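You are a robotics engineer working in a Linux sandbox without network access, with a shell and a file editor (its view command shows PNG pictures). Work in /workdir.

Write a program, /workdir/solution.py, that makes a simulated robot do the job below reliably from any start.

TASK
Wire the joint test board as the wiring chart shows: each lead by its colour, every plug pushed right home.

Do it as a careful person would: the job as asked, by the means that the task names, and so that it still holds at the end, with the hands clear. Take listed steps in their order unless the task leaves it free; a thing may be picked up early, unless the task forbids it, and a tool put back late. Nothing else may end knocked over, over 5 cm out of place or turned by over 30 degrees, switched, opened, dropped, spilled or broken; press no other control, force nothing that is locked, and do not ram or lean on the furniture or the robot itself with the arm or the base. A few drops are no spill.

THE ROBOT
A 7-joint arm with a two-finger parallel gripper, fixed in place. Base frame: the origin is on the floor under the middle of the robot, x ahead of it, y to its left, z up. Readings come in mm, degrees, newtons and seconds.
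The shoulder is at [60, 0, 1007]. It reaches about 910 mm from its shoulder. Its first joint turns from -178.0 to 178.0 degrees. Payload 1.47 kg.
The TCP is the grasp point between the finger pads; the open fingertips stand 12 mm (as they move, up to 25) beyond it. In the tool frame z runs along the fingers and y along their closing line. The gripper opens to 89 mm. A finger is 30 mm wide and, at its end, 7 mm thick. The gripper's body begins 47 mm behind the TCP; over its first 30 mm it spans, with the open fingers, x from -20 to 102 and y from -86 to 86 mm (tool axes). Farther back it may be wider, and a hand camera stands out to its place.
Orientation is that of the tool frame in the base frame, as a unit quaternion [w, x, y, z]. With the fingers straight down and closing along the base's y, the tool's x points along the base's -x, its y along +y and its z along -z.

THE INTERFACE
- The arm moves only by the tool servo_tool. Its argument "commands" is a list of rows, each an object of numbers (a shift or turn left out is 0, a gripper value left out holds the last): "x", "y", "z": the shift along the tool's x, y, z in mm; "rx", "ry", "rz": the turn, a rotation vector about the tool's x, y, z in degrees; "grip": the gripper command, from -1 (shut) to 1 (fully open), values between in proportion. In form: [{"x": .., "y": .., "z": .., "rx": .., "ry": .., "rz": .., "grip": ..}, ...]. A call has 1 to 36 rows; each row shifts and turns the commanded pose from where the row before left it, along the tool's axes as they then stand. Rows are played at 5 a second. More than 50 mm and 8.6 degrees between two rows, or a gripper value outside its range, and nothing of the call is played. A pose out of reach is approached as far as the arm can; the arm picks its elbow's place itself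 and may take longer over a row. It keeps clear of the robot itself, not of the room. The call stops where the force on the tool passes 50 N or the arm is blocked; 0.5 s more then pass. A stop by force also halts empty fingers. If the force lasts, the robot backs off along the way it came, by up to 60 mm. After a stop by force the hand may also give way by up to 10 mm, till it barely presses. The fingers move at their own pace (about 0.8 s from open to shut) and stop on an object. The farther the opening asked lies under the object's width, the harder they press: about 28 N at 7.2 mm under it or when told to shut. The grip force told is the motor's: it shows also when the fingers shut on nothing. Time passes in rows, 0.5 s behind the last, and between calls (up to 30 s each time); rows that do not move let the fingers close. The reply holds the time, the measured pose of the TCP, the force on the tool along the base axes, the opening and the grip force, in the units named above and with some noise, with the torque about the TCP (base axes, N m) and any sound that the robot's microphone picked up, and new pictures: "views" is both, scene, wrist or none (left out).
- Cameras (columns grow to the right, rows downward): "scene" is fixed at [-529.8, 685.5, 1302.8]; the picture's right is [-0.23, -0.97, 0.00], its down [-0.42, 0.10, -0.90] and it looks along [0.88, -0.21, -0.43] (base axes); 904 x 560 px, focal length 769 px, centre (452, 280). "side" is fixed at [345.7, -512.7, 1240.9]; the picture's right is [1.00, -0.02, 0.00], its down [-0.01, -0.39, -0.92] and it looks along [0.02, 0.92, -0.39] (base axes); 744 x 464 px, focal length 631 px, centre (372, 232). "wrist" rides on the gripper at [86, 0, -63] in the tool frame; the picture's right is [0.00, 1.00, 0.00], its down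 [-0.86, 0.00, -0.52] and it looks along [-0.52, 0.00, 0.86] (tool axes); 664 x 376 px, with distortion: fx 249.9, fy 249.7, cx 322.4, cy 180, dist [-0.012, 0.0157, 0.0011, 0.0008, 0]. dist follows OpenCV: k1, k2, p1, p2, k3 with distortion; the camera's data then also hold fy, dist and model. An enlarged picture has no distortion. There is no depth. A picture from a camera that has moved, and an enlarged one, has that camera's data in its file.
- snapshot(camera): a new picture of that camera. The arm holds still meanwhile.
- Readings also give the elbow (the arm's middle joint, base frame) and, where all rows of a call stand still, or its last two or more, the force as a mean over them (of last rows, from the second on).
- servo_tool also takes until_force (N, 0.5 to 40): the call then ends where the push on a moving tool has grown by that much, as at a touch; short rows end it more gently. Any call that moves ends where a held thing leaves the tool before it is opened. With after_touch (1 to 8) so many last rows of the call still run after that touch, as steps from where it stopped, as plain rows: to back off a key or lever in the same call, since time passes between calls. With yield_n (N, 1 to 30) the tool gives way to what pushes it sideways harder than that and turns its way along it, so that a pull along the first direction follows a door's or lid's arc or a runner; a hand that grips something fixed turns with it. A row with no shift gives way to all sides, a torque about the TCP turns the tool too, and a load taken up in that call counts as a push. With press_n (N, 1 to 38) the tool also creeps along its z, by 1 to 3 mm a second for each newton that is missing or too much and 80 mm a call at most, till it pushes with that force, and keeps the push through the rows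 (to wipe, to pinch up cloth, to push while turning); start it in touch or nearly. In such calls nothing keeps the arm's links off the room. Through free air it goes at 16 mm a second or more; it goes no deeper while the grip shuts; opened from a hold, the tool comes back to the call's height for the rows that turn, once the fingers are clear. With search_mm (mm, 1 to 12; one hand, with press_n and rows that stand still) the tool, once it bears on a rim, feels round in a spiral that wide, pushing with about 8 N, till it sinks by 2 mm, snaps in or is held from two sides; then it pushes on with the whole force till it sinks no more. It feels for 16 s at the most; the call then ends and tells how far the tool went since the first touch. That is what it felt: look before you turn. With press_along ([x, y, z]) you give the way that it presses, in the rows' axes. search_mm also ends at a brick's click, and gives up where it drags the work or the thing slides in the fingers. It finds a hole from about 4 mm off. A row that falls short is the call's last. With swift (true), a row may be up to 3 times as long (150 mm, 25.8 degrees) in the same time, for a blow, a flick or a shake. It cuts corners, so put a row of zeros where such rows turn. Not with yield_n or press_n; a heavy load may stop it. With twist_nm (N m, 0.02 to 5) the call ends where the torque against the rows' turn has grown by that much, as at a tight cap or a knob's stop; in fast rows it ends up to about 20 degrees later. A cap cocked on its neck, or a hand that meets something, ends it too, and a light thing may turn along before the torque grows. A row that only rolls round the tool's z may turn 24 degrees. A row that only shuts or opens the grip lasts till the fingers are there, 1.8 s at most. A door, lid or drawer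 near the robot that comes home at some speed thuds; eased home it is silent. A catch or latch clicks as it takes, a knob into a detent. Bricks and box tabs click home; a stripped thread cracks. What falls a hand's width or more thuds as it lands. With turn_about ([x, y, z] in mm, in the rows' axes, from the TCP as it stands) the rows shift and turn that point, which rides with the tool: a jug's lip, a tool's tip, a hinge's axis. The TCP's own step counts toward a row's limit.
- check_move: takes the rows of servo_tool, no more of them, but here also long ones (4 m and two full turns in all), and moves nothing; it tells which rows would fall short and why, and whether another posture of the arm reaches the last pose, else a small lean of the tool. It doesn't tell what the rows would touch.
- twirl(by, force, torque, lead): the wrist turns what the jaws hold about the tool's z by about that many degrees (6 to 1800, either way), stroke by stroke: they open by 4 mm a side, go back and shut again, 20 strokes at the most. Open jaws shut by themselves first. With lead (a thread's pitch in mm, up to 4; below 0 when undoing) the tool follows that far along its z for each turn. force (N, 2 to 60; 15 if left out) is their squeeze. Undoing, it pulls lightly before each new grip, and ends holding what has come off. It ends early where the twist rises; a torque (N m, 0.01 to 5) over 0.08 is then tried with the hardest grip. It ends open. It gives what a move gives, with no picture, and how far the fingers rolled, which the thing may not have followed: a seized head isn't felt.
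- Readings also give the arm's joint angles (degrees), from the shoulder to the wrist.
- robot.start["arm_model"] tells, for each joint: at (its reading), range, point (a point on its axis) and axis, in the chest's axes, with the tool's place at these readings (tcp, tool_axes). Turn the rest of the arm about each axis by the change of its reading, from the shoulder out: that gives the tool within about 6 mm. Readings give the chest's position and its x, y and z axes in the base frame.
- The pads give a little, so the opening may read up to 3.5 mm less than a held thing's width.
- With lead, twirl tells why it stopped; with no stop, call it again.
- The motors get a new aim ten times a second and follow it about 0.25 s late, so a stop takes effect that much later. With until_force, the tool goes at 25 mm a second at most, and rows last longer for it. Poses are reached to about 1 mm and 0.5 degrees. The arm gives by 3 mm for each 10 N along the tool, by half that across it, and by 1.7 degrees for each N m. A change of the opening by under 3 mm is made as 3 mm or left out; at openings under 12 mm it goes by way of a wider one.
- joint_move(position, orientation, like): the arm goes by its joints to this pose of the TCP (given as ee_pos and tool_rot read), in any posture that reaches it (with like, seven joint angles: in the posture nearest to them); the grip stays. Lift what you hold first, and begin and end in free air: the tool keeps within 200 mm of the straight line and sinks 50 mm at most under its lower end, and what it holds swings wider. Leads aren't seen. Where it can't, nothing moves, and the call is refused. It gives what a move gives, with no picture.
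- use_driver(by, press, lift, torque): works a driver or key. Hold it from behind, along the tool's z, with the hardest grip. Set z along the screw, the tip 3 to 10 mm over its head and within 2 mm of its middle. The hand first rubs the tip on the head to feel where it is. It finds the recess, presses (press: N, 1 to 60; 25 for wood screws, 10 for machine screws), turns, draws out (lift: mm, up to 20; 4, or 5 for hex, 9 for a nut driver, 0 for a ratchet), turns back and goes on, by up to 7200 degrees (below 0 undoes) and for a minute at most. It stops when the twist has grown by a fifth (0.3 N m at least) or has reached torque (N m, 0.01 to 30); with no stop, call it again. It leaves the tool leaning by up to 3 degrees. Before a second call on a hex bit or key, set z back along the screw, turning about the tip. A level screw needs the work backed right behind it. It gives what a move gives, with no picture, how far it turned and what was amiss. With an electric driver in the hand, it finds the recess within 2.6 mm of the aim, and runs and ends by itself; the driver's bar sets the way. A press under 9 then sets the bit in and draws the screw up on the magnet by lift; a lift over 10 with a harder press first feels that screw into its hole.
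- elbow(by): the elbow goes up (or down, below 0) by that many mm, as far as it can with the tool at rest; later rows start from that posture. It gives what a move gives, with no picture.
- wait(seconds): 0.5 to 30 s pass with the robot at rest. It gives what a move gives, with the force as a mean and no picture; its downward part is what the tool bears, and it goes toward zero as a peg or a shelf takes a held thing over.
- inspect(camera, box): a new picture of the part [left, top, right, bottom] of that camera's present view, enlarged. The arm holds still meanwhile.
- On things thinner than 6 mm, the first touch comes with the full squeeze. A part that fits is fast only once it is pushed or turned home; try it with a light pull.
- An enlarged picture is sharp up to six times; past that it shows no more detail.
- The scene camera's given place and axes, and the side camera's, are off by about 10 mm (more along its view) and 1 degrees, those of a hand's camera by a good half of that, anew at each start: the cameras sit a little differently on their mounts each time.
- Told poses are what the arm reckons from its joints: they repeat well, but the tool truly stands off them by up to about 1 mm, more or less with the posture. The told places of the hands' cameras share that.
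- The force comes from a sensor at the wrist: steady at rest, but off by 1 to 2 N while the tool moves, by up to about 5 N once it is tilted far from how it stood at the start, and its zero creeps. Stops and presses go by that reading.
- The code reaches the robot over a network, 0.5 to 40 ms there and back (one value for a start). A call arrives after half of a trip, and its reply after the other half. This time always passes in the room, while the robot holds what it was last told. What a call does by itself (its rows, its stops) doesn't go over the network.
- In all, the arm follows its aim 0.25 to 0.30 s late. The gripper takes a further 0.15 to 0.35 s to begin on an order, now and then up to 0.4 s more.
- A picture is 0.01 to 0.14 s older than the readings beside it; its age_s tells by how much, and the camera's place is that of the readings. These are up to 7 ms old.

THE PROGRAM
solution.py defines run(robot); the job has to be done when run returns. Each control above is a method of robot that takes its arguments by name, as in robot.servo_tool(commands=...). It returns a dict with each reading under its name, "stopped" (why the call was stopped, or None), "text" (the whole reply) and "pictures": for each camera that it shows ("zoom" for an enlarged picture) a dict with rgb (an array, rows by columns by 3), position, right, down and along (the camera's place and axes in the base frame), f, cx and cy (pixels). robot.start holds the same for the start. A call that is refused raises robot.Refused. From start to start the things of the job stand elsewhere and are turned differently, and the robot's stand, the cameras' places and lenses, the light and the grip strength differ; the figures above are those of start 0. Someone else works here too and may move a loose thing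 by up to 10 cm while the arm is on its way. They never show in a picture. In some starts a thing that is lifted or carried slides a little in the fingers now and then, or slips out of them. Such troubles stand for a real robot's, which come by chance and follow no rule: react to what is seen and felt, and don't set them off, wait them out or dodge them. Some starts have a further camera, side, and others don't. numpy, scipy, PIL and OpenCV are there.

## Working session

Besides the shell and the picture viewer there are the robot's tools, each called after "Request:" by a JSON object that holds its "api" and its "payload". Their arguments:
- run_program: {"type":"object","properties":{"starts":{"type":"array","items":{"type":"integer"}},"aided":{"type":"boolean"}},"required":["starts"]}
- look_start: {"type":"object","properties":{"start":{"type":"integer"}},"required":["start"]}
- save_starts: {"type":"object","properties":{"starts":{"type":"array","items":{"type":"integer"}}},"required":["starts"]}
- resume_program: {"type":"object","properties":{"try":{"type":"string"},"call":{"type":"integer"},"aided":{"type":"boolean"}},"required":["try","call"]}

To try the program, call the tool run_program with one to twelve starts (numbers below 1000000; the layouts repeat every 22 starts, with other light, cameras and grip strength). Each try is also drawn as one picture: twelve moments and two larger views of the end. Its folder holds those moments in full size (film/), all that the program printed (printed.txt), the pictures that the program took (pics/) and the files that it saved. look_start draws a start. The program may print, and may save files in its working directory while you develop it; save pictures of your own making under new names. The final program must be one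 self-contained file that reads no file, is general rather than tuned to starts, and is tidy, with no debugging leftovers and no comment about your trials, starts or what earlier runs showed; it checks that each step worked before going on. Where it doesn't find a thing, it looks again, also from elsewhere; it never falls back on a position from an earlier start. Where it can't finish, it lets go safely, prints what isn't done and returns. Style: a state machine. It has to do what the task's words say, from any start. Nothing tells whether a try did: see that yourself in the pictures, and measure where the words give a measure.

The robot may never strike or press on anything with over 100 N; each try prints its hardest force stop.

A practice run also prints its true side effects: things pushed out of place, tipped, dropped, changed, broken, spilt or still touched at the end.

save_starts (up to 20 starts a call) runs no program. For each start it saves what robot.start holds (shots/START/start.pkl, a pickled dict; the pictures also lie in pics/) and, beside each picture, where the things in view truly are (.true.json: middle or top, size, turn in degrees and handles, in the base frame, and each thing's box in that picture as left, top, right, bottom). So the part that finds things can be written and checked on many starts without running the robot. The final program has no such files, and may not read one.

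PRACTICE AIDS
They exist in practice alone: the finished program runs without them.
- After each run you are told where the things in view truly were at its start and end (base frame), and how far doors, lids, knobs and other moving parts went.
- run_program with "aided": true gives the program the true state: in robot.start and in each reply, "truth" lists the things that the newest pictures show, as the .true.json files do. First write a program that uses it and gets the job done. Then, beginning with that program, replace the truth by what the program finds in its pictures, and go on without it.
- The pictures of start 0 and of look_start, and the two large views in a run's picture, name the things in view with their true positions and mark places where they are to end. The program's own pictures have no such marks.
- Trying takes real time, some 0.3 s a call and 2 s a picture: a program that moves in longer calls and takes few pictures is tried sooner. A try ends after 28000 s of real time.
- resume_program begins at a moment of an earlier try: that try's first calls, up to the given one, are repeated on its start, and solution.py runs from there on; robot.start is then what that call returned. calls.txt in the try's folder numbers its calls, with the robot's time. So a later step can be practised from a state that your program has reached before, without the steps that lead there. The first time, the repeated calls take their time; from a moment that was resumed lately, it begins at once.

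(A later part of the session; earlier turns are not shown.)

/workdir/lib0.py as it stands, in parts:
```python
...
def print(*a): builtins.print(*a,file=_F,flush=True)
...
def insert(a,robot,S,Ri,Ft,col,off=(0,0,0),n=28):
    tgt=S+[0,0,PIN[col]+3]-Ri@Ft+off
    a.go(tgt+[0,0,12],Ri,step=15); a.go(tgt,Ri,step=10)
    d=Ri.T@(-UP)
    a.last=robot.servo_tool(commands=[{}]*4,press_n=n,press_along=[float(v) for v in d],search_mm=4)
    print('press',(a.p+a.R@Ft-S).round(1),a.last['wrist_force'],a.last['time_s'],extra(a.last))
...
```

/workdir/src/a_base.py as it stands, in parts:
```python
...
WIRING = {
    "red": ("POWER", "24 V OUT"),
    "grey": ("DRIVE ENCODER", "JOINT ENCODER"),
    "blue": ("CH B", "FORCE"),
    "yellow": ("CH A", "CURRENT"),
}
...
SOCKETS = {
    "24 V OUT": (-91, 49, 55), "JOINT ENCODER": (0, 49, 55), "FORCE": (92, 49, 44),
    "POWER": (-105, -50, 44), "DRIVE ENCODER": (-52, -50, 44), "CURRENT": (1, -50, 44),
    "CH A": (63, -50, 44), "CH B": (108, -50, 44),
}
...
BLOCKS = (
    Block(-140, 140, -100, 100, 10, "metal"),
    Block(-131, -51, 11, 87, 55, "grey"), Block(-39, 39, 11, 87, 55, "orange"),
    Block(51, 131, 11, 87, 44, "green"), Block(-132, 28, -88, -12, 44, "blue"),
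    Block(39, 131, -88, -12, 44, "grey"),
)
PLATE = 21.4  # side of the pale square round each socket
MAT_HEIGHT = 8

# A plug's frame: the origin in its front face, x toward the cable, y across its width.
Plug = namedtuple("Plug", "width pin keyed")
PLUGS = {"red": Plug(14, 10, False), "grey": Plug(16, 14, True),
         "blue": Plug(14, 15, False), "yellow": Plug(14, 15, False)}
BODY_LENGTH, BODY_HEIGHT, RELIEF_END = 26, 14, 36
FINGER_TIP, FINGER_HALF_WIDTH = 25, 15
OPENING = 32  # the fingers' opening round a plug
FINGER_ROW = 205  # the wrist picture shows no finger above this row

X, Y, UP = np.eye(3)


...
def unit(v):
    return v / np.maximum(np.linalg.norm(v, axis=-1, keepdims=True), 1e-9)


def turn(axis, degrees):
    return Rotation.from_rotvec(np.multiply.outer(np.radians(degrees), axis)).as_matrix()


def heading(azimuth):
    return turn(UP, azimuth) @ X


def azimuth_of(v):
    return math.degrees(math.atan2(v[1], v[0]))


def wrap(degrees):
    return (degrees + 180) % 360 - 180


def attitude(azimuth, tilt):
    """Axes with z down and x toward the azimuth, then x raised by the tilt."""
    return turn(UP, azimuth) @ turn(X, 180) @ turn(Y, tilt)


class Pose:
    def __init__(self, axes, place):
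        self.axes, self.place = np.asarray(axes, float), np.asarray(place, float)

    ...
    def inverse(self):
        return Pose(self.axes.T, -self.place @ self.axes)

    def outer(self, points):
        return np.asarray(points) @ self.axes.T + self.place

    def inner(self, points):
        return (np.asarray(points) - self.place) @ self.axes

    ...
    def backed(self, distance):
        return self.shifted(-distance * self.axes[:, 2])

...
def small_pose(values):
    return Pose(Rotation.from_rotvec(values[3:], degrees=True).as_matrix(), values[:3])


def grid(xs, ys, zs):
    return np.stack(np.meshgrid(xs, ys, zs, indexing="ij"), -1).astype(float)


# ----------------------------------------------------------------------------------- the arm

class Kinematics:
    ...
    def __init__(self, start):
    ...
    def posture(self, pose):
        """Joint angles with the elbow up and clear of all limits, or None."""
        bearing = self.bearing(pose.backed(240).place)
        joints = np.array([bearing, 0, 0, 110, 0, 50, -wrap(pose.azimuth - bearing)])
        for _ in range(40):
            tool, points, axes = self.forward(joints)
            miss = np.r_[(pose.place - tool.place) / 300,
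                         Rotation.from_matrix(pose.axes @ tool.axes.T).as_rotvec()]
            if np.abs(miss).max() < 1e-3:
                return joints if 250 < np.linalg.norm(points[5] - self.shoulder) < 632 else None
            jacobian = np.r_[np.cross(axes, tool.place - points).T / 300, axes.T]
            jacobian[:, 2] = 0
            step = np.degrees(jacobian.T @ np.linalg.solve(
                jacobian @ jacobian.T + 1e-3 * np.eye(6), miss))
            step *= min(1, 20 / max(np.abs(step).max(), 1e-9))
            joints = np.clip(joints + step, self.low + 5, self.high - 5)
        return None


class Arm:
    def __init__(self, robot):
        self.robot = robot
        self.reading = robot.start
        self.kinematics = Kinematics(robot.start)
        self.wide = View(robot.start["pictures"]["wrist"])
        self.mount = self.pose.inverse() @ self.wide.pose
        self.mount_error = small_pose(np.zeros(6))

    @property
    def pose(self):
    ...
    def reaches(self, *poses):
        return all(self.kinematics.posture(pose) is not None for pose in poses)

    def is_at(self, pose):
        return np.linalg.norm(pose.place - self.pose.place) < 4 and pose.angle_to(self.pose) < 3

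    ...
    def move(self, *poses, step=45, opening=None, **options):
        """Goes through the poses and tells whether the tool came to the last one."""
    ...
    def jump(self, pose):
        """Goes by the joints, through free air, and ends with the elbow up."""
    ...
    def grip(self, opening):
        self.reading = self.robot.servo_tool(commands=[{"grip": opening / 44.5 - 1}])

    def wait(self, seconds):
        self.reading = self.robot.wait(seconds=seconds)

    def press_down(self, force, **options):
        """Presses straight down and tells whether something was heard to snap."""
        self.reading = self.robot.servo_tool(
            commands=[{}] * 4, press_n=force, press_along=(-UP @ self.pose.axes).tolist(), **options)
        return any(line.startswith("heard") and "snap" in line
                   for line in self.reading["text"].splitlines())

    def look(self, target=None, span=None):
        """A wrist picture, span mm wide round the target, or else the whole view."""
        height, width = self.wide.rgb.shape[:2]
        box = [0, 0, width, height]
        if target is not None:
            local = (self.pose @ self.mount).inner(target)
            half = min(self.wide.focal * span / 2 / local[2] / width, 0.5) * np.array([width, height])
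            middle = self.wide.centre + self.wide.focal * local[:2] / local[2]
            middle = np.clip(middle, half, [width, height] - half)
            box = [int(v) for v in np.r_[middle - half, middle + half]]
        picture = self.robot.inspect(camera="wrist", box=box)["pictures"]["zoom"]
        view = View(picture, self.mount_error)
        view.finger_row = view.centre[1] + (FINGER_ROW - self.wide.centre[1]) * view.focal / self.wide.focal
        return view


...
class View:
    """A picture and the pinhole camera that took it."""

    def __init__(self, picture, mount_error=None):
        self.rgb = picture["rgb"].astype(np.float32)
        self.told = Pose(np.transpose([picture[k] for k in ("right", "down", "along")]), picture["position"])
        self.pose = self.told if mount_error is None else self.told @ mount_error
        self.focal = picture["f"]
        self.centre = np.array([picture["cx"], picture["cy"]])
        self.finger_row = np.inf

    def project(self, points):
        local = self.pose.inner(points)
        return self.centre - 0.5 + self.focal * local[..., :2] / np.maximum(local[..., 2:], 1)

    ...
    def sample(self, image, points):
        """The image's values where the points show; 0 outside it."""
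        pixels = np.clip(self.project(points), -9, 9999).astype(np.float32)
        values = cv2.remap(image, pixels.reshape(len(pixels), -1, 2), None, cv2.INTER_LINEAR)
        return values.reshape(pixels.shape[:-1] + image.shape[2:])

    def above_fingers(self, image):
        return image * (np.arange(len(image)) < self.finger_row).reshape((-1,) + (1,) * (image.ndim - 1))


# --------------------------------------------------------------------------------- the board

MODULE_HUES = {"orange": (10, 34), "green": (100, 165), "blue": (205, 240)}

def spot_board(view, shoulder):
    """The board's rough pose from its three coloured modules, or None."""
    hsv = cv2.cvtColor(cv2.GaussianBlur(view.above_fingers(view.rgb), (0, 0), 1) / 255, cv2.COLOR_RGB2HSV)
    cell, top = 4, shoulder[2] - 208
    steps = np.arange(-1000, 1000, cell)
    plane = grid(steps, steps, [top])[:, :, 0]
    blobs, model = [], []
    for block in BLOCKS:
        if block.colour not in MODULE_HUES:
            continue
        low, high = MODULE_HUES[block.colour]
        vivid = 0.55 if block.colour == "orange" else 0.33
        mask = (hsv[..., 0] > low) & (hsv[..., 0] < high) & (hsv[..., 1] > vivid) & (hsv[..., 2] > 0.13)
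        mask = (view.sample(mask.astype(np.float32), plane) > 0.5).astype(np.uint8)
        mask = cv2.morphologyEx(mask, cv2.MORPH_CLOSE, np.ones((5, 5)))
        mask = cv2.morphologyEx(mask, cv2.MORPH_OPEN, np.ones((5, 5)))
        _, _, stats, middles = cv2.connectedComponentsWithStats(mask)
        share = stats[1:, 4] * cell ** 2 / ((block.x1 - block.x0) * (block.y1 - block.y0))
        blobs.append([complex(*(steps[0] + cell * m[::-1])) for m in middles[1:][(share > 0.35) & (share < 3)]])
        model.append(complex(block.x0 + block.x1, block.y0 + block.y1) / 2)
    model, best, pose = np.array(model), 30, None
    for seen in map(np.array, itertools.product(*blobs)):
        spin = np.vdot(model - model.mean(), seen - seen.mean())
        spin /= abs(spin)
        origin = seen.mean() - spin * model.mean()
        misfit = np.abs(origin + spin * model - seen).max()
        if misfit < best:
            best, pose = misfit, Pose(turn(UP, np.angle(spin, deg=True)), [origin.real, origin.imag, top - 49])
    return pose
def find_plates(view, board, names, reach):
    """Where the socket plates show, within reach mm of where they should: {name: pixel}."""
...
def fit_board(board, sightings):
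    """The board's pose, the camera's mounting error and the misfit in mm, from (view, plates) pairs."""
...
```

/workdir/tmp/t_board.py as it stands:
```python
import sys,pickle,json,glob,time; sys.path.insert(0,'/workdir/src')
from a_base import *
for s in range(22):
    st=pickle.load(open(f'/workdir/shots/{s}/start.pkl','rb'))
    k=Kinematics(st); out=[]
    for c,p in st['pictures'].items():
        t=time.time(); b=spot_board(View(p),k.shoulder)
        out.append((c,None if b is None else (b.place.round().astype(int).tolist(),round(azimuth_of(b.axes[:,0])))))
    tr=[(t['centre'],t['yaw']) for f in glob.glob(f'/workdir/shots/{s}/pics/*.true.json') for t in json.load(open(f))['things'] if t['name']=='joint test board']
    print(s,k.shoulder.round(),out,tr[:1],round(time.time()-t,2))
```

View /workdir/tmp/m1.png

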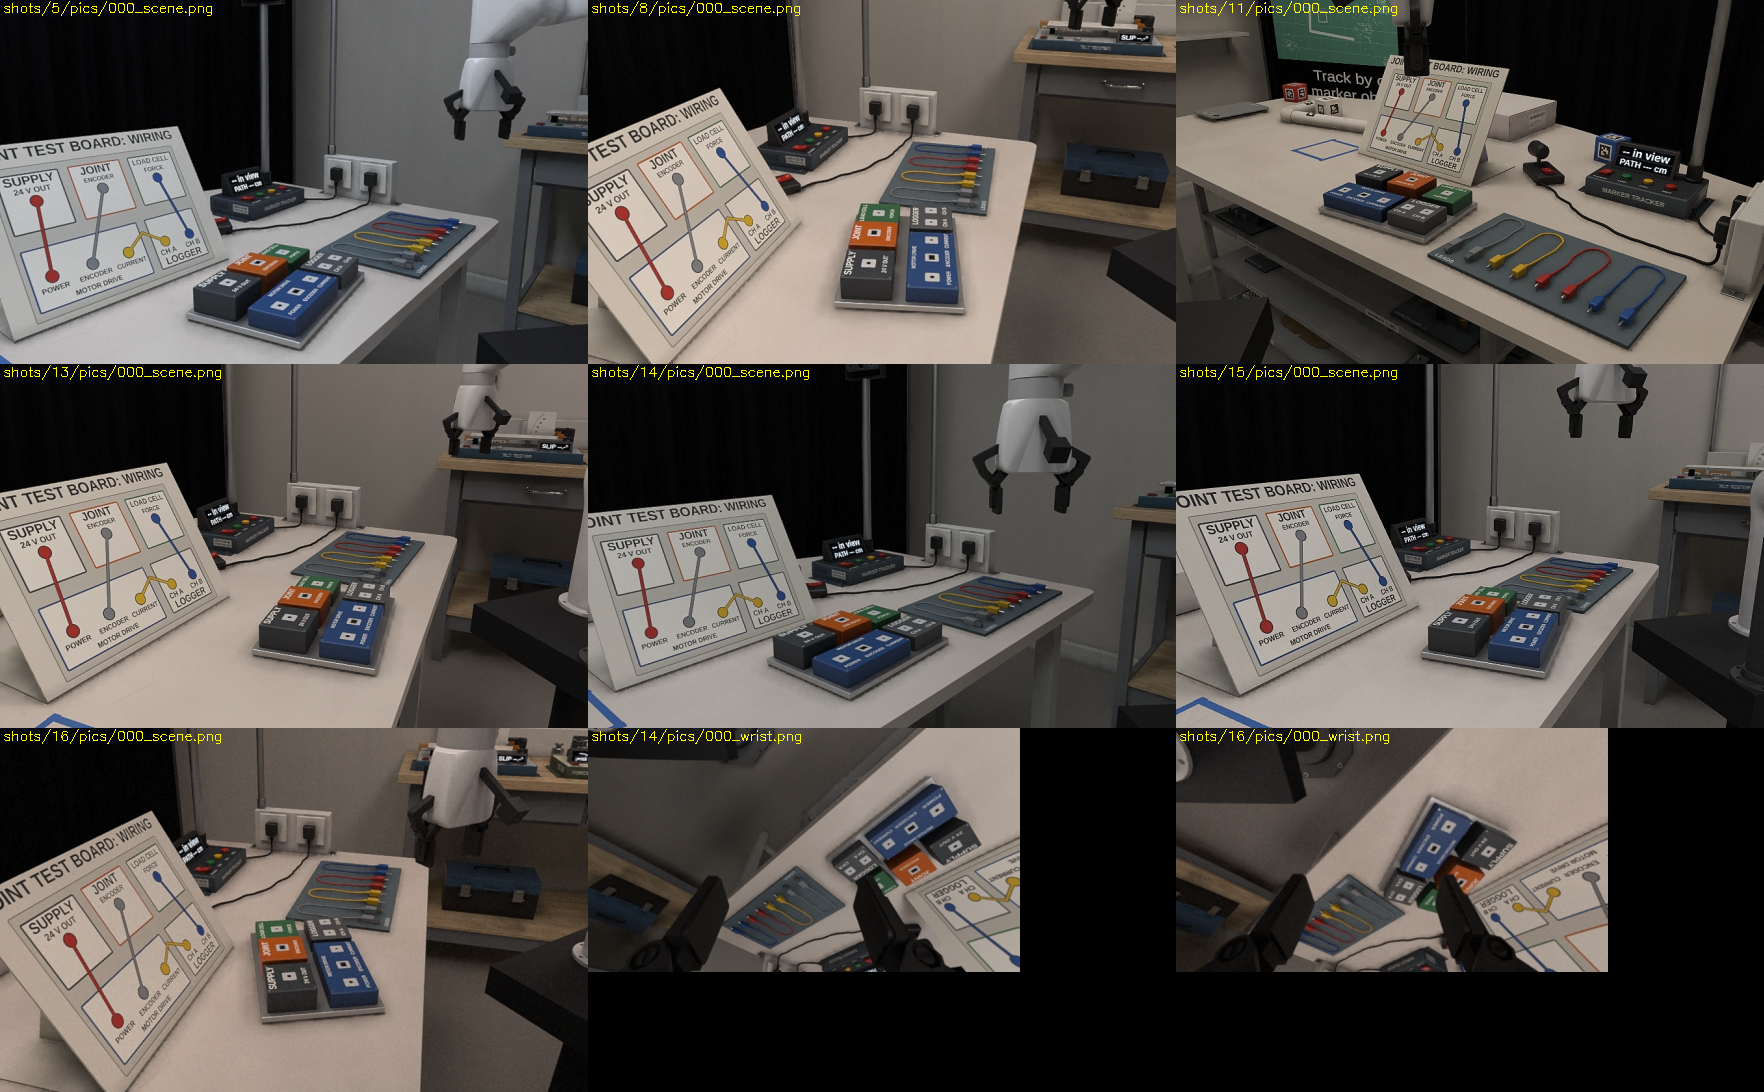

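```bash
cd /workdir; python - <<'E'
import re
s=open('src/a_base.py').read()
s=s.replace('''    def __init__(self, picture, mount_error=None):
        self.rgb = picture["rgb"].astype(np.float32)
''','''    def __init__(self, picture, mount_error=None, gain=None):
        self.rgb = picture["rgb"].astype(np.float32)
        if gain is None:
            paleness = self.rgb.min(2)
            low, high = np.percentile(paleness, [80, 97])
            gain = TABLE_COLOUR / np.median(self.rgb[(paleness >= low) & (paleness <= high)], 0)
        self.gain = gain
        self.rgb *= gain
''')
s=s.replace("MAT_HEIGHT = 8\n","MAT_HEIGHT = 8\nTABLE_COLOUR = np.array([160, 155, 150])  # pictures are balanced to give the table this colour\n")
s=s.replace("        model.append(complex(block","        if DEBUG: print(block.colour,np.round(blobs[-1]),share.round(2)[share>0.1])\n        model.append(complex(block")
s=s.replace("X, Y, UP =","DEBUG=0\nX, Y, UP =")
open('src/a_base.py','w').write(s)
E
cat > tmp/t2.py <<'E'
import sys,pickle,json,glob,time; sys.path.insert(0,'/workdir/src')
import a_base; from a_base import *
a_base.DEBUG=1
for s in (0,5,8,11,13,14,15,16):
    st=pickle.load(open(f'/workdir/shots/{s}/start.pkl','rb'))
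    print(s,spot_board(View(st['pictures']['scene']),np.array([60,0,1007])))
E
python tmp/t2.py
```

```text
orange [237.+543.j] [0.93]
green [] [0.27]
blue [136.+479.j 340.-161.j] [1.11 0.92 0.22]
0 None
orange [282.+549.j] [1.1]
green [] [0.23]
blue [162.+512.j] [1.27 0.28 0.17 0.12]
5 None
orange [342.+631.j] [1.29]
green [420.+582.j] [0.68]
blue [217.+582.j 398. -44.j] [1.27 2.29 0.23]
8 <a_base.Pose object at 0x7f1903f3d0f0>
orange [387.+557.j] [1.55]
green [] [0.26]
blue [288.+476.j] [1.5  0.32]
11 None
orange [232.+580.j] [1.13]
green [] [0.3]
blue [ 97.+560.j 181. +88.j] [1.35 1.27 0.22 0.12]
13 None
orange [339.+632.j] [1.21]
green [] [0.32]
blue [216.+603.j] [1.48 0.27]
14 None
orange [202.+506.j] [1.3]
green [] [0.34 0.16]
blue [57.+482.j] [1.42 0.27 0.34]
15 None
orange [346.+561.j] [1.23]
green [] [0.28 0.27]
blue [230.+505.j 376. -63.j] [1.24 2.21 0.22]
16 None
```

```bash
cd /workdir; python - <<'E'
s=open('src/a_base.py').read()
s=s.replace("        if DEBUG: print(block.colour,np.round(blobs[-1]),share.round(2)[share>0.1])\n","").replace("DEBUG=0\n","")
s=s.replace("(share > 0.35)","(share > 0.12)").replace("np.array(model), 30, None","np.array(model), 45, None")
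s=s.replace("view = View(picture, self.mount_error)","view = View(picture, self.mount_error, self.gain)")
s=s.replace("        self.mount_error = small_pose(np.zeros(6))\n","        self.mount_error = small_pose(np.zeros(6))\n        self.gain = None\n")
open('src/a_base.py','w').write(s)
E
python tmp/t_board.py | cut -c1-150
cat > tmp/t3.py <<'E'
import sys,pickle,json,glob,time; sys.path.insert(0,'/workdir/src')
from a_base import *
L=pickle.load(open('/workdir/runs/005_start0/log.pkl','rb'))
V=[View(list(r['pictures'].values())[0]) for t,r in L[5:]]
for v in V:
    b=spot_board(v,np.array([60,0,1007])); print(b and (b.place.round(),round(azimuth_of(b.axes[:,0]),1)))
b=spot_board(V[1],np.array([60,0,1007]))
for reach in (12,3):
    t=time.time()
    S=[(v,find_plates(v,b,SOCKETS,reach)) for v in V[1::2]]
    print([len(p) for v,p in S],time.time()-t)
    b,e,m=fit_board(b,S); print(b.place.round(2),azimuth_of(b.axes[:,0]),e.place.round(2),Rotation.from_matrix(e.axes).as_rotvec(degrees=True).round(2),m,time.time()-t)
E
python tmp/t3.py
```

```text
0 [  60.    0. 1007.] [('scene', ([208, 499, 750], -29)), ('wrist', None), ('side', ([255, 481, 750], -16))] [] 0.07
1 [  60.   -0. 1007.] [('scene', ([175, 611, 750], -42)), ('wrist', None), ('side', ([182, 552, 750], -39))] [([176.0, 613.0, 777.0], -40.0)] 0.06
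2 [  60.   -0. 1007.] [('scene', ([299, 581, 750], -49)), ('wrist', None), ('side', None)] [([346.0, 564.0, 777.0], -42.0)] 0.06
3 [  60.    0. 1007.] [('scene', ([247, 582, 750], -46)), ('wrist', None), ('side', ([265, 527, 750], -42))] [] 0.06
4 [  60.    0. 1007.] [('scene', ([203, 593, 750], -69)), ('wrist', None), ('side', ([252, 541, 750], -66))] [] 0.06
5 [  60.    0. 1007.] [('scene', ([237, 514, 750], -45)), ('wrist', None), ('side', ([331, 464, 750], -29))] [] 0.06
6 [  60.    0. 1007.] [('scene', ([263, 549, 750], -43)), ('wrist', None), ('side', ([280, 538, 750], -36))] [] 0.07
7 [  60.    0. 1007.] [('scene', ([309, 483, 750], -61)), ('wrist', None), ('side', ([355, 448, 750], -61))] [] 0.08
8 [  60.   -0. 1007.] [('scene', ([306, 593, 750], -36)), ('wrist', None), ('side', None)] [] 0.07
9 [  60.   -0. 1007.] [('scene', ([258, 518, 750], -60)), ('wrist', None), ('side', ([277, 541, 750], -62))] [] 0.08
10 [  60.    0. 1007.] [('scene', ([332, 555, 750], -42)), ('wrist', ([299, 535, 750], -42)), ('side', ([303, 559, 750], -37))] [([311.0, 545.0, 777.0
11 [  60.    0. 1007.] [('scene', ([368, 495, 750], -34)), ('wrist', None), ('side', ([340, 501, 750], -48))] [] 0.07
12 [  60.   -0. 1007.] [('scene', ([119, 586, 750], -72)), ('wrist', None), ('side', ([127, 564, 750], -70))] [] 0.07
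13 [  60.    0. 1007.] [('scene', ([187, 550, 750], -50)), ('wrist', None), ('side', None)] [] 0.07
14 [  60.    0. 1007.] [('scene', ([292, 599, 750], -50)), ('wrist', ([341, 587, 750], -41)), ('side', ([363, 559, 750], -41))] [([358.0, 599.0, 777.0
15 [  60.    0. 1007.] [('scene', ([157, 476, 750], -47)), ('wrist', None), ('side', ([153, 481, 750], -33))] [([139.0, 498.0, 777.0], -35.0)] 0.07
16 [  60.    0. 1007.] [('scene', ([312, 519, 750], -36)), ('wrist', ([284, 516, 750], -26)), ('side', ([306, 530, 750], -21))] [([308.0, 536.0, 777.0
17 [  60.    0. 1007.] [('scene', ([301, 528, 750], -50)), ('wrist', None), ('side', ([322, 552, 750], -47))] [] 0.07
18 [  60.    0. 1007.] [('scene', ([285, 639, 750], -36)), ('wrist', None), ('side', ([289, 594, 750], -30))] [] 0.07
19 [  60.    0. 1007.] [('scene', ([209, 630, 750], -43)), ('wrist', ([212, 610, 750], -40)), ('side', ([225, 586, 750], -38))] [([226.0, 629.0, 777.0
20 [  60.   -0. 1007.] [('scene', ([269, 572, 750], -67)), ('wrist', None), ('side', ([330, 550, 750], -63))] [([330.0, 563.0, 777.0], -60.0)] 0.07
21 [  60.   -0. 1007.] [('scene', ([210, 667, 750], -61)), ('wrist', ([211, 648, 750], -49)), ('side', ([215, 629, 750], -56))] [([215.0, 662.0, 777.0
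(array([233., 514., 750.]), -20.4)
(array([235., 516., 750.]), -18.0)
(array([230., 509., 750.]), -20.9)
(array([231., 512., 750.]), -18.9)
(array([229., 516., 750.]), -20.3)
(array([236., 511., 750.]), -14.4)
None
(array([239., 515., 750.]), -16.6)
(array([230., 518., 750.]), -21.1)
(array([230., 517., 750.]), -19.4)
[6, 6, 5, 4, 8] 0.2296745777130127
[232.09 514.46 750.41] -18.579833335456627 [ 1.6  -0.04 -3.67] [-0.07  0.25 -1.01] 0.30935162314751263 0.28592920303344727
[6, 6, 5, 4, 8] 0.1379528045654297
[232.09 514.47 750.4 ] -18.59302272120253 [ 1.57 -0.01 -3.66] [-0.06  0.26 -0.99] 0.3118320494849541 0.1871953010559082
```

```bash
cd /workdir/src; python - <<'E'
s=open('a_base.py').read()
s=s.replace('''        view.finger_row = view.centre[1] + (FINGER_ROW - self.wide.centre[1]) * view.focal / self.wide.focal
''','''        view.hide([self.pose.outer(corners(box)) for box in finger_boxes(self.width)])
''')
s=s.replace("        self.finger_row = np.inf\n","        self.clear = np.ones(self.rgb.shape[:2], np.float32)\n")
s=s[:s.index("    def above_fingers")]+'''    def hide(self, solids):
        """Marks what these convex solids cover as not clear."""
        for points in solids:
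            cv2.fillConvexPoly(self.clear, cv2.convexHull(self.project(points).astype(np.int32)), 0)
'''+s[s.index("\n\n# --------------------------------------------------------------------------------- the board"):]
s=s.replace("view.above_fingers(view.rgb)","view.rgb")
s=s.replace("FINGER_ROW = 205  # the wrist picture shows no finger above this row\n","")
s=s.replace('''# ----------------------------------------------------------------------------------- the arm
''','''def corners(box):
    return grid(box[0:2], box[2:4], box[4:6]).reshape(-1, 3)


def filling(box, spacing):
    sides = [np.linspace(a, b, math.ceil((b - a) / spacing) + 1) for a, b in zip(box[::2], box[1::2])]
    return grid(*sides).reshape(-1, 3)


# ----------------------------------------------------------------------------------- the arm

def finger_boxes(opening):
    """The fingers and their links as boxes (x0, x1, y0, y1, z0, z1) in the tool's frame."""
    pad, half = opening / 2, FINGER_HALF_WIDTH
    right = [(-half, half, pad, pad + 7, 5, FINGER_TIP), (-half, half, pad, pad + 15, -22, 5),
             (-half, half, pad, pad + 28, -38, -20), (-half, half, pad, pad + 42, -50, -36)]
    return right + [(x0, x1, -y1, -y0, z0, z1) for x0, x1, y0, y1, z0, z1 in right]


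# The open hand as points: the fingers, then, with a margin, the body, its box, camera and wrist.
HAND = np.concatenate([filling(box, 5) for box in finger_boxes(OPENING)] + [filling(box, 12) for box in (
    (-24, 24, -58, 58, -68, -44), (-33, 33, -53, 53, -100, -68), (-42, 42, -48, 48, -250, -100),
    (-57, -32, -21, 21, -119, -75), (66, 94, -16, 16, -97, -57), (80, 106, -16, 16, -97, -72),
    (30, 80, -10, 10, -120, -85))])

''')
s=s.replace('''                return joints if 250 < np.linalg.norm(points[5] - self.shoulder) < 632 else None
''','''                wrist = points[5] - self.shoulder
                return joints if 250 < np.linalg.norm(wrist) < 632 and wrist[2] > -195 else None
''')
open('a_base.py','w').write(s)
E
cat > b_table.py <<'E'


class Table:
    """A map round the board: how high things stand, where the mat lies and where the top is bare."""

    CELL = 2
    XS, YS = np.arange(-500, 800, CELL), np.arange(-550, 450, CELL)

    def __init__(self, board):
        self.board = board
        self.top = board.place[2]
        self.cells = grid(self.XS, self.YS, [0])[:, :, 0]
        self.mat, self.bare = np.zeros((2,) + self.cells.shape[:2], bool)
        self.blocks = np.zeros(self.mat.shape)
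        for block in BLOCKS:
            self.blocks[self.index([block.x0 - 2, block.y0 - 2])[0]:self.index([block.x1 + 4, block.y1])[0],
                        self.index([block.x0, block.y0 - 2])[1]:self.index([block.x1, block.y1 + 4])[1]] = block.top
        self.heights = self.blocks.copy()

    def index(self, local):
        cells = np.rint((np.asarray(local)[..., :2] - [self.XS[0], self.YS[0]]) / self.CELL).astype(int)
        return np.clip(cells[..., 0], 0, len(self.XS) - 1), np.clip(cells[..., 1], 0, len(self.YS) - 1)

    def at(self, layer, points):
        return layer[self.index(self.board.inner(points))]

    def update(self, view):
        points = self.board.outer(self.cells + MAT_HEIGHT / 2 * UP)
        seen = view.sample(cv2.erode(view.clear, np.ones((9, 9))), points) > 0.99
        colour = view.sample(cv2.GaussianBlur(view.rgb, (0, 0), 1.5), points) + 1
        light = colour.sum(2) / TABLE_COLOUR.sum()
        cool = (colour[..., 2] - colour[..., 0]) / (colour[..., 2] + colour[..., 0])
        green = colour[..., 1] / (colour[..., 2] + colour[..., 0])
        mat = (light > 0.36) & (light < 0.75) & (cool > 0.06) & (cool < 0.22) & (green > 0.5)
        bare = (light > 0.8) & (np.abs(cool + 0.03) < 0.04)
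        self.bare[seen] = (mat | bare)[seen]
        mat = cv2.morphologyEx(np.where(seen, mat, self.mat).astype(np.uint8), cv2.MORPH_CLOSE, np.ones((19, 19)))
        self.mat = cv2.morphologyEx(mat, cv2.MORPH_OPEN, np.ones((25, 25))) > 0

    def mat_middle(self):
        labels, count = ndimage.label(self.mat)
        if count:
            return self.board.outer(self.cells[labels == np.bincount(labels[self.mat]).argmax()].mean(0))
        return None

    def set_plugs(self, plugs):
        """Renews the heights, with these plugs and the first bit of their cables as obstacles."""
        self.heights = np.maximum(self.blocks, self.mat * MAT_HEIGHT)
        for plug in plugs:
            points = plug.outer(filling((0, RELIEF_END + 3, -9, 9, -8, 8), 1.3))
            np.maximum.at(self.heights, self.index(self.board.inner(points)), points[:, 2] - self.top)

    def height_over(self, points):
        return points[..., 2] - self.top - self.at(self.heights, points)

    def clearance(self, tool):
        return self.height_over(tool.outer(HAND)).min()

    def resting_place(self, socket, shunned):
        """A bare spot, a loose cable's length from the socket, for the lead's other plug."""
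        room = ndimage.distance_transform_edt(self.bare & (self.blocks == 0)) * self.CELL
        offset = (self.cells - SOCKETS[socket])[..., :2]
        distance = np.linalg.norm(offset, axis=-1)
        bearing = np.degrees(np.arctan2(offset[..., 1], offset[..., 0]))
        cost = 2 * np.maximum(40 - room, 0) + 0.6 * np.abs(distance - 165) + 0.2 * np.abs(wrap(bearing + 35))
        for spot in shunned:
            cost += np.maximum(60 - np.linalg.norm(self.cells - self.board.inner(spot), axis=-1), 0)
        cost[(room == 0) | (self.cells[..., 1] > 60) | (distance > 220)] += 1000
        return self.board.outer(self.cells[np.unravel_index(cost.argmin(), cost.shape)])
E
cat > c_plugs.py <<'E'
E
cat > d_job.py <<'E'


# ----------------------------------------------------------------------------------- the job

def grasp_of(lean, depth):
    """The tool in a plug's frame. The fingers lean by that much and end just behind its front face."""
    c, s = math.cos(math.radians(lean)), math.sin(math.radians(lean))
    return Pose(turn(Y, -lean), [3 + FINGER_HALF_WIDTH * c + FINGER_TIP * s, 0,
                                 BODY_HEIGHT / 2 - 0.7 + depth - FINGER_TIP * c - FINGER_HALF_WIDTH * s])


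class Job:
    """The state machine: each state is a method that returns the next one."""

    def __init__(self, robot):
        self.robot = robot
        self.arm = Arm(robot)
        self.board = self.table = None
        self.seated = {}  # socket: its plug's pose in the board's frame
        self.tries = Counter()
        self.colour = self.socket = None  # the lead at work, and the socket it goes to next
        self.expected = None  # where its loose plug should lie
        self.shunned = []  # resting places that have been tried for it
        self.views = self.plug = self.grasp = None  # the plug found, and the tool's pose on it
        self.held = None  # the plug's pose in the tool's frame
        self.target = None  # the plug's pose when it is home

    def run(self):
        state = self.survey
        while state:
            state = state()

    # Helpers

    @property
    def anchor(self):
        """The socket that already holds the lead's other plug, if any."""
        return next((name for name in WIRING[self.colour] if name in self.seated), None)

    def holding(self):
        return abs(self.arm.width - PLUGS[self.colour].width) < 3

    def mark_obstacles(self, loose=(), but=None):
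        self.table.set_plugs([self.board @ plug for name, plug in self.seated.items() if name != but] + list(loose))

    def viewpoint(self, target, axes, height, back=0, side=0):
        """The tool's pose that puts the camera that far over, behind and beside the target."""
        across = axes[:, 1]
        camera = target + height * UP + side * across - back * np.cross(UP, across)
        return Pose(axes, camera - axes @ self.arm.mount.place)

    def viewpoints(self, target, height, sides):
        """Poses side by side from which the camera looks down on the target."""
        bearing = self.arm.kinematics.bearing(target)
        for tilt, swing in itertools.product((28, 40, 15, 52), (0, 25, -25, 55, -55)):
            axes = attitude(bearing + swing, tilt)
            back = height * math.tan(math.radians(tilt - 20))
            poses = [self.viewpoint(target, axes, height, back, side) for side in sides]
            if self.arm.reaches(*poses):
                return poses
        return []

    def reachable(self, pose):
        """That pose, drawn toward the shoulder as far as it must be."""
        inward = -heading(self.arm.kinematics.bearing(pose.place))
        shifted = (pose.shifted(inward * distance) for distance in range(0, 200, 20))
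        return next((p for p in shifted if self.arm.reaches(p)), pose)

    def rise(self, height):
        pose = self.arm.pose
        if pose.place[2] < self.table.top + height:
            place = np.r_[pose.place[:2], self.table.top + height]
            self.arm.move(self.reachable(Pose(attitude(pose.azimuth, 25), place)))

    def let_go(self):
        self.arm.grip(OPENING)
        self.held = None
        self.arm.move(self.arm.pose.backed(45).shifted(8 * UP), step=15)
        self.rise(220)

    def plan_grasp(self, plug):
        """The best free and reachable grasp on a plug as (cost, the plug's pose, the tool's), or None."""
        options = []
        for face, roll in itertools.product(range(0, 360, 180 if PLUGS[self.colour].keyed else 90),
                                            (0, -10, 10, -20, 20, -30, 30)):
            frame = plug @ Pose(turn(X, face + roll), np.zeros(3))
            if frame.axes[2, 2] > 0.3:
                continue
            for lean, depth in itertools.product((24, 21, 27, 18, 15, 12, 8, 0), (3, 1.5, 0, -1.5, -3)):
                cost = 0.25 * abs(roll) + 20 * abs(frame.axes[2, 1]) + abs(lean - 24) + 3 - depth + 4 * max(-depth, 0)
                options.append((cost, frame, lean, depth))
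        out_of_reach = set()
        for cost, frame, lean, depth in sorted(options, key=lambda option: option[0]):
            tool = frame @ grasp_of(lean, depth)
            if (id(frame), lean) in out_of_reach or self.table.clearance(tool) < 0:
                continue
            if self.arm.reaches(tool, tool.backed(50)):
                return cost, frame, tool
            out_of_reach.add((id(frame), lean))
        return None

    def plan_insertion(self, swings=None):
        """The plug's pose in its socket that leaves the hand most room, or None."""
        if swings is None:
            swings = (0,) if PLUGS[self.colour].keyed else range(-75, 76, 15)
        options = []
        for swing in swings:
            target = self.board @ Pose(attitude(90 + swing, 90), SOCKETS[self.socket])
            tool = target @ self.held.inverse()
            points = tool.outer(HAND)
            room = self.table.height_over(points[HAND[:, 2] < -20]).min()
            if self.table.clearance(tool) > 0 and room > -2:
                options.append((0.1 * abs(swing) - min(room, 15), target, tool))
        for _, target, tool in sorted(options, key=lambda option: option[0]):
            if self.arm.reaches(tool, tool.shifted(60 * UP)):
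                return target
        return None

    # States

    def survey(self):
        """Finds the board and measures it, and with it the wrist camera's mounting."""
        self.tries["survey"] += 1
        if self.tries["survey"] > 6:
            return self.finish
        arm, shoulder = self.arm, self.arm.kinematics.shoulder
        guesses = [spot_board(View(self.robot.snapshot(camera="scene")["pictures"]["scene"]), shoulder)]
        places = [guess.place for guess in guesses if guess]
        places += [shoulder + 560 * heading(bearing) - 257 * UP for bearing in (60, 10, 110, -40, -90)]
        for place in places:
            poses = self.viewpoints(place, 400, [0])
            if poses and arm.jump(poses[0]):
                arm.grip(0)
                views = [arm.look()]
                board = spot_board(views[0], shoulder)
                if board:
                    break
        else:
            return self.survey
        middle = board.outer([0, 0, 45])
        bearing = arm.kinematics.bearing(middle)
        for swing, tilt, back, side in ((-35, 15, -20, -60), (-10, 50, 150, -50), (15, 40, 90, 110), (40, 22, 10, 40)):
            pose = self.reachable(self.viewpoint(middle, attitude(bearing + swing, tilt), 260, back, side))
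            if arm.move(pose):
                views.append(arm.look(middle, 400))
        arm.mount_error = small_pose(np.zeros(6))
        board = spot_board(views[-1], shoulder) or board
        for reach in (13, 5, 2):
            sightings = [(view, find_plates(view, board, SOCKETS, reach)) for view in views[1:]]
            if sum(len(plates) for _, plates in sightings) < 6:
                return self.survey
            board, error, misfit = fit_board(board, sightings)
        if misfit > 0.6:
            return self.survey
        arm.mount_error, self.board, self.table = error, board, Table(board)
        if arm.gain is None:
            arm.gain = views[0].gain
        views[0].pose = views[0].told @ error
        self.table.update(views[0])
        return self.map_table

    def map_table(self):
        """Looks beside the board for the mat that the leads lie on."""
        for local in ((330, -60, 0), (-330, -60, 0)):
            poses = self.viewpoints(self.board.outer(local), 400, [0])
            if poses and self.arm.move(poses[0]):
                self.table.update(self.arm.look())
                if self.table.mat_middle() is not None:
                    break
        return self.choose

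    def choose(self):
        for colour, sockets in WIRING.items():
            free = [name for name in sockets if name not in self.seated]
            if free and self.tries[colour] < 10:
                if colour != self.colour:
                    self.expected, self.shunned = None, []
                self.colour, self.socket = colour, free[0]
                self.tries[colour] += 1
                return self.find
        return self.check

    def find(self):
        """Looks for a loose plug of the lead, first where it should be and then farther afield."""
        places = [] if self.expected is None else [(self.expected, 280)]
        if self.anchor:
            socket = np.array(SOCKETS[self.anchor]) * (1, 1, 0)
            places += [(self.board.outer(socket + shift), 560) for shift in ((50, -90, 0), (0, 70, 0))]
        else:
            mat = self.table.mat_middle()
            places += [] if mat is None else [(mat, 520)]
            places += [(self.board.outer(local), 560) for local in ((200, -130, 0), (0, -80, 0), (450, -80, 0), (200, 80, 0))]
        for place, span in places:
            self.views = []
            for pose in self.viewpoints(place, 300, (-110, 110)):
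                if self.arm.move(pose) if self.views else self.arm.jump(pose):
                    self.views.append(self.arm.look(place, span))
                    self.table.update(self.views[-1])
            self.mark_obstacles()
            plugs = self.find_plugs(place, span) if len(self.views) == 2 else []
            plans = []
            for plug in plugs:
                self.mark_obstacles([other for other in plugs if other is not plug])
                plan = self.plan_grasp(plug)
                if plan:
                    plans.append((plan[0] + self.board.inner(plug.place)[0] / 25,) + plan[1:])
            if plans:
                _, self.plug, self.grasp = min(plans, key=lambda plan: plan[0])
                self.expected = self.plug.place
                return self.pick
            if plugs:
                break
        return self.unplug if self.anchor else self.choose

    def pick(self):
        """Comes close, makes sure that the plug is still there and takes it."""
        arm = self.arm
        hover = self.grasp.backed(50)
        over = self.reachable(Pose(hover.axes, np.r_[hover.place[:2], max(hover.place[2], self.table.top + 180)]))
        plan = None
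        if arm.move(over, hover, opening=OPENING):
            plug = self.confirm_plug(arm.look(self.plug.outer([13, 0, 0]), 130))
            self.mark_obstacles()
            plan = plug and self.plan_grasp(plug)
        if plan:
            _, self.plug, self.grasp = plan
            arm.move(self.grasp.backed(18), step=25)
            arm.move(self.grasp, step=5, until_force=10)
            if arm.is_at(self.grasp):
                arm.grip(0)
                if abs(arm.width - PLUGS[self.colour].width) < 1.2:
                    self.held = arm.pose.inverse() @ self.plug
                    self.held.place[1] = 0
                    return self.carry
        self.let_go()
        return self.choose

    def carry(self):
        """Brings the plug over its socket. The first plug of a lead lays the other one down on the way."""
        arm, top = self.arm, self.table.top
        self.mark_obstacles()
        self.target = self.plan_insertion()
        if self.target is None:
            return self.put_down
        tool, start = self.target @ self.held.inverse(), arm.pose
        if self.anchor:
            path = [start.shifted(35 * UP), Pose(attitude(start.azimuth, 20), np.r_[start.place[:2], top + 150])]
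            arm.move(*map(self.reachable, path), step=25)
        else:
            spot = self.table.resting_place(self.socket, self.shunned)
            self.shunned.append(spot)
            self.expected = spot
            axes, ahead = attitude(tool.azimuth, 10), heading(tool.azimuth)
            over = Pose(axes, spot - 60 * ahead + 340 * UP)
            path = [start.shifted(35 * UP), Pose(attitude(start.azimuth, 0), np.r_[start.place[:2], top + 345]), over]
            arm.move(*map(self.reachable, path), step=28)
            if self.holding():
                arm.wait(1.5)
                toward = unit((self.target.place - spot) * (1, 1, 0))
                arm.move(over.shifted(-50 * UP),
                         Pose(attitude(tool.azimuth, 35), spot + 90 * toward - 30 * ahead + 190 * UP), step=16)
        if self.holding():
            self.target_seen = self.board_in_place()
            arm.move(tool.shifted(75 * UP), step=25)
        return self.insert if self.holding() else self.dropped

    def insert(self):
        """Sees how the plug sits in the fingers, sets it upright over the socket and presses it home."""
        arm, pin = self.arm, PLUGS[self.colour].pin
        for attempt in range(3):
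            arm.move(self.target.shifted((pin + 14) * UP) @ self.held.inverse(), step=16)
            if not self.holding():
                return self.dropped
            self.held = self.measure_held(arm.look((arm.pose @ self.held).outer([15, 0, 0]), 64))
            if not arm.move(self.target.shifted((pin + 3) * UP) @ self.held.inverse(), step=6):
                continue
            snapped = arm.press_down(23, search_mm=4)
            if not self.holding():
                return self.dropped
            if snapped:
                self.seated[self.socket] = self.board.inverse() @ self.target
                self.let_go()
                return self.choose
            arm.move(arm.pose.shifted(pin * UP), step=5)
        return self.put_down

    def put_down(self):
        self.let_go()
        return self.choose

    def dropped(self):
        self.expected = np.r_[self.arm.pose.place[:2], self.table.top]
        self.let_go()
        return self.choose

    def unplug(self):
        return self.choose

    def check(self):
        middle = self.board.outer([0, 0, 60])
        for pose in self.viewpoints(middle, 300, (-110, 110)):
            self.arm.move(pose)
            self.arm.look(middle, 380)
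        return self.finish

    def finish(self):
        for colour, sockets in WIRING.items():
            for name in sockets:
                if name not in self.seated:
                    print(f"Not done: no {colour} plug is home in {name}.")


def run(robot):
    Job(robot).run()
E
cat > dev_log.py <<'E'


# ---- DEV logging
import pickle, time, builtins
_F = open('dbg.txt', 'a')
def log(*a): builtins.print(*a, file=_F, flush=True)
_P = open('views.pkl', 'ab')
np.set_printoptions(precision=1, suppress=True, linewidth=200)
JOB = None
def _extra(r): return [l[:110] for l in r['text'].split('\n') if l.split(':')[0] not in ('time_s','ee_pos','tool_rot','wrist_force','wrist_torque','width','grip_force','joint angles','elbow','chest position','chest axes',"joints allow a turn about the tool's z of",'mean force')]
def _truth(colour=None):
    return [t for t in JOB.arm.reading.get('truth', []) if t['name'].endswith(' plug') and (colour is None or t['name'] == colour + ' plug')]
def _tl(): return [(t['centre'], t.get('yaw'), t.get('tilt')) for t in _truth(JOB.colour)] if JOB.colour else ''
def _wrap_arm(name):
    f = getattr(Arm, name)
    def g(self, *a, **k):
        r = f(self, *a, **k); d = self.reading
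        log('   ', name, d['time_s'], r, d['ee_pos'], 'az%.0f' % self.pose.azimuth, 'J', [round(j) for j in d['joint angles']], 'F', d['wrist_force'], 'w', d['width'], _extra(d), _tl())
        return r
    setattr(Arm, name, g)
for _n in ('move', 'jump', 'grip', 'wait', 'press_down'): _wrap_arm(_n)
_look = Arm.look
NPIC = [0]
def look(self, target=None, span=None):
    v = _look(self, target, span)
    raw = np.clip(np.rint(v.rgb / v.gain), 0, 255).astype(np.uint8)
    pz = lambda p: None if p is None else (p.axes, p.place)
    pickle.dump(dict(n=NPIC[0], state=JOB.state_name, colour=JOB.colour, socket=JOB.socket, png=cv2.imencode('.png', raw)[1], told=pz(v.told), f=v.focal, centre=v.centre, gain=v.gain,
        err=pz(self.mount_error), tool=pz(self.pose), width=self.width, truth=_truth(), target=target, span=span, board=pz(JOB.board), held=pz(JOB.held), plug=pz(JOB.plug),
        seated={k: pz(p) for k, p in JOB.seated.items()}, time=self.reading['time_s']), _P); _P.flush()
    log('    look', NPIC[0], span); NPIC[0] += 1
    return v
Arm.look = look
def _run(self):
    global JOB
    JOB = self
    state = self.survey
    while state:
        self.state_name = state.__name__
        t = time.process_time()
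        log('##', state.__name__, self.colour, self.socket, self.arm.reading['time_s'])
        nxt = state()
        log('  cpu %.1f' % (time.process_time() - t))
        if state.__name__ == 'survey' and self.board: log('board', self.board.place, round(azimuth_of(self.board.axes[:, 0]), 2), 'err', self.arm.mount_error.place, Rotation.from_matrix(self.arm.mount_error.axes).as_rotvec(degrees=True))
        if state.__name__ == 'carry' and self.expected is not None: log('spot', self.board.inner(self.expected), 'swing', self.target and round(wrap((self.board.inverse() @ self.target).azimuth - 90)))
        if state.__name__ in ('find', 'pick') and nxt.__name__ in ('pick', 'carry'):
            h = self.grasp.inverse() @ self.plug
            log('plug', self.board.inner(self.plug.place), 'az %.0f lean %.0f roll %.0f' % (azimuth_of((self.board.inverse() @ self.plug).axes[:, 0]), np.degrees(np.arcsin(self.plug.axes[2, 0])), np.degrees(np.arcsin(self.plug.axes[2, 1]))), 'theta %.0f' % np.degrees(np.arcsin(-h.axes[2, 0])), h.place)
        state = nxt
    builtins.print('t', self.arm.reading['time_s'], dict(self.tries))
Job.run = _run
E
cat > dev_truth.py <<'E'


# ---- DEV truth in place of the plug perception
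def _pose_of(t, pin):
    R = attitude(t['yaw'] + 90, 90 - t['tilt'])
    return Pose(R, np.array(t['centre']) - R[:, 0] * (18 - pin / 2))
def _find(self, place, span):
    self.arm.reading = self.robot.servo_tool(commands=[{}], views='wrist')
    out = []
    for t in _truth(self.colour):
        p = _pose_of(t, PLUGS[self.colour].pin)
        if all(np.linalg.norm((self.board @ s).place - p.place) > 12 for s in self.seated.values()):
            low = self.table.height_over(p.outer(corners((0, 26, -7, 7, -7, 7)))).min()
            out.append(p.shifted(UP * max(0, min(1, -low))))
    return out
def _confirm(self, view):
    c = [p for p in _find(self, None, None) if np.linalg.norm(p.place - self.plug.place) < 15]
    return c[0] if c else None
def _board(self):
    self.arm.look(self.board.outer([0, 0, 45]), 380)
    t = min(_truth(self.colour), key=lambda t: np.linalg.norm(t['centre'] - self.arm.pose.place))
    pose = self.arm.pose @ self.held
    d = (90 - t['tilt']) - np.degrees(np.arcsin(pose.axes[2, 0]))
    theta = np.degrees(np.arcsin(-self.held.axes[2, 0])) + (d if abs(d) > 1 else 0)
    R = turn(Y, theta); c = self.arm.pose.inner(t['centre']) * (1, 0, 1)
    new = Pose(R, c - R[:, 0] * (18 - PLUGS[self.colour].pin / 2))
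    log('held', self.held.place, '->', new.place, 'dtheta %.1f' % d)
    self.held = new
    return True
Job.find_plugs = _find
Job.confirm_plug = _confirm
Job.board_in_place = _board
Job.measure_held = lambda self, view: self.held
E
cd ..; cat > mk.sh <<'E'
#!/bin/bash
# build solution.py from the sources plus optional dev hooks
cd /workdir/src; cat a_base.py b_table.py c_plugs.py d_job.py "$@" > ../solution.py
E
./mk.sh dev_log.py dev_truth.py; cat > tmp/t4.py <<'E'
import sys,pickle,time,os; os.chdir('/workdir/tmp'); sys.path.insert(0,'/workdir')
from solution import *
st=pickle.load(open('/workdir/shots/0/start.pkl','rb'))
class R: start=st
j=Job(R); print(len(HAND), j.arm.mount.place)
for (x,y,yaw) in [(232,514,-19),(176,613,-40),(346,564,-42),(347,486,-59),(115,586,-68),(358,599,-43),(139,498,-35),(330,563,-60),(215,662,-55),(300,630,-33)]:
    j.board=Pose(turn(UP,yaw),[x,y,750]); j.table=Table(j.board); j.seated={}; out=[]; t=time.time()
    for c,ss in WIRING.items():
        for s in ss:
            j.colour,j.socket=c,s; j.held=grasp_of(24,0).inverse(); j.mark_obstacles()
            tg=j.plan_insertion()
            out.append(None if tg is None else round(wrap((j.board.inverse()@tg).azimuth-90)))
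            j.seated[s]=j.board.inverse()@tg if tg else Pose(attitude(90,90),SOCKETS[s])
    print(x,y,yaw,out,round(time.time()-t,2),[len(j.viewpoints(j.board.outer(l),300,(-110,110))) for l in ((0,0,0),(60,-140,0),(400,0,0),(240,-90,0))])
for x,y in [(538,113),(653,173),(686,138),(665,109),(698,74)]:
    j.board=Pose(turn(UP,-42),[346,564,750]); j.table=Table(j.board); j.colour='blue'
    p=Pose(attitude(45,0),[x-7,y-7,757]); t=time.time(); r=j.plan_grasp(p); print(r and (r[0],r[2].place),time.time()-t)
E
python tmp/t4.py
```

```text
3421 [ 87.2   0.2 -63.7]
232 514 -19 [-15, 45, None, None, 15, 60, -15, -15] 0.11 [2, 2, 2, 2]
176 613 -40 [0, 45, 0, None, 0, 60, 0, 0] 0.08 [2, 2, 2, 2]
346 564 -42 [0, 45, 0, None, 0, 60, -15, 0] 0.09 [2, 2, 2, 2]
347 486 -59 [0, 45, 0, None, 0, 60, 0, 0] 0.08 [2, 2, 2, 2]
115 586 -68 [0, 45, 0, None, 0, 60, 0, 0] 0.07 [2, 2, 0, 2]
358 599 -43 [0, 45, 0, None, 0, 60, 0, 0] 0.08 [2, 2, 2, 2]
139 498 -35 [0, 45, 0, None, -30, 60, -15, 0] 0.1 [2, 2, 2, 2]
330 563 -60 [0, 45, 0, None, 0, 60, 0, 0] 0.08 [2, 2, 2, 2]
215 662 -55 [0, 45, 0, None, 0, 60, 0, 0] 0.07 [2, 2, 2, 2]
300 630 -33 [0, 45, 0, None, 0, 60, 0, 0] 0.08 [2, 2, 2, 2]
(np.float64(3.0000000000000027), array([550. , 125. , 779.6])) 0.003681182861328125
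(np.float64(12.000000000000002), array([662.9, 182.9, 778.7])) 0.03167009353637695
(np.float64(19.000000000000004), array([694.1, 146.1, 777.5])) 0.05042219161987305
(np.float64(12.000000000000002), array([674.9, 118.9, 778.7])) 0.03071308135986328
(np.float64(15.000000000000002), array([707.2,  83.2, 778.3])) 0.07182598114013672
```

```bash
cd /workdir; python - <<'E'
s=open('src/a_base.py').read()
s=s.replace('''    (-24, 24, -58, 58, -68, -44), (-33, 33, -53, 53, -100, -68), (-42, 42, -48, 48, -250, -100),
''','''    (-23, 23, -58, 58, -65, -44), (-28, 28, -52, 52, -90, -65), (-35, 35, -50, 50, -120, -90),
    (-43, 43, -45, 45, -250, -120),
''')
s=s.replace("250 < np.linalg.norm(wrist) < 632","228 < np.linalg.norm(wrist) < 634").replace("self.low + 5, self.high - 5","self.low + 3, self.high - 3")
open('src/a_base.py','w').write(s)
s=open('src/d_job.py').read()
s=s.replace('''        for local in ((330, -60, 0), (-330, -60, 0)):
            poses = self.viewpoints(self.board.outer(local), 400, [0])
            if poses and self.arm.move(poses[0]):
''','''        mat = self.table.mat_middle()
        places = [] if mat is None else [mat]
        for place in places + [self.board.outer(local) for local in ((330, 0, 0), (-330, 0, 0))]:
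            poses = self.viewpoints(place, 400, [0])
            if poses and self.arm.move(poses[0]):
''')
open('src/d_job.py','w').write(s)
s=open('src/b_table.py').read()
s=s.replace("points = plug.outer(filling((0, RELIEF_END + 3, -9, 9, -8, 8), 1.3))","points = plug.outer(np.r_[filling((0, BODY_LENGTH, -9, 9, -8, 8), 1.3), filling((0, RELIEF_END + 3, -6, 6, -6, 6), 1.3)])")
open('src/b_table.py','w').write(s)
E
./mk.sh dev_log.py dev_truth.py; python tmp/t4.py
```

```text
3625 [ 87.2   0.2 -63.7]
232 514 -19 [0, 45, 0, None, 0, 60, 0, 0] 0.09 [2, 2, 2, 2]
176 613 -40 [0, 45, 0, None, 0, 60, 0, 0] 0.09 [2, 2, 2, 2]
346 564 -42 [0, 45, 0, None, 0, 60, 0, 0] 0.09 [2, 2, 2, 2]
347 486 -59 [0, 45, 0, None, 0, 60, 0, 0] 0.08 [2, 2, 2, 2]
115 586 -68 [0, 45, 0, None, 0, 60, 0, 0] 0.08 [2, 2, 2, 2]
358 599 -43 [0, 45, 0, None, 0, 60, 0, 0] 0.08 [2, 2, 2, 2]
139 498 -35 [0, 45, 0, None, -30, 60, -15, 0] 0.1 [2, 2, 2, 2]
330 563 -60 [0, 45, 0, None, 0, 60, 0, 0] 0.08 [2, 2, 2, 2]
215 662 -55 [0, 45, 0, None, 0, 60, 0, 0] 0.08 [2, 2, 2, 2]
300 630 -33 [0, 45, 0, None, 0, 60, 0, 0] 0.08 [2, 2, 2, 2]
(np.float64(3.0000000000000027), array([550. , 125. , 779.6])) 0.0039844512939453125
(np.float64(12.000000000000002), array([662.9, 182.9, 778.7])) 0.039371490478515625
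(np.float64(19.000000000000004), array([694.1, 146.1, 777.5])) 0.051848411560058594
(np.float64(12.000000000000002), array([674.9, 118.9, 778.7])) 0.032706499099731445
(np.float64(15.000000000000002), array([707.2,  83.2, 778.3])) 0.0416262149810791
```

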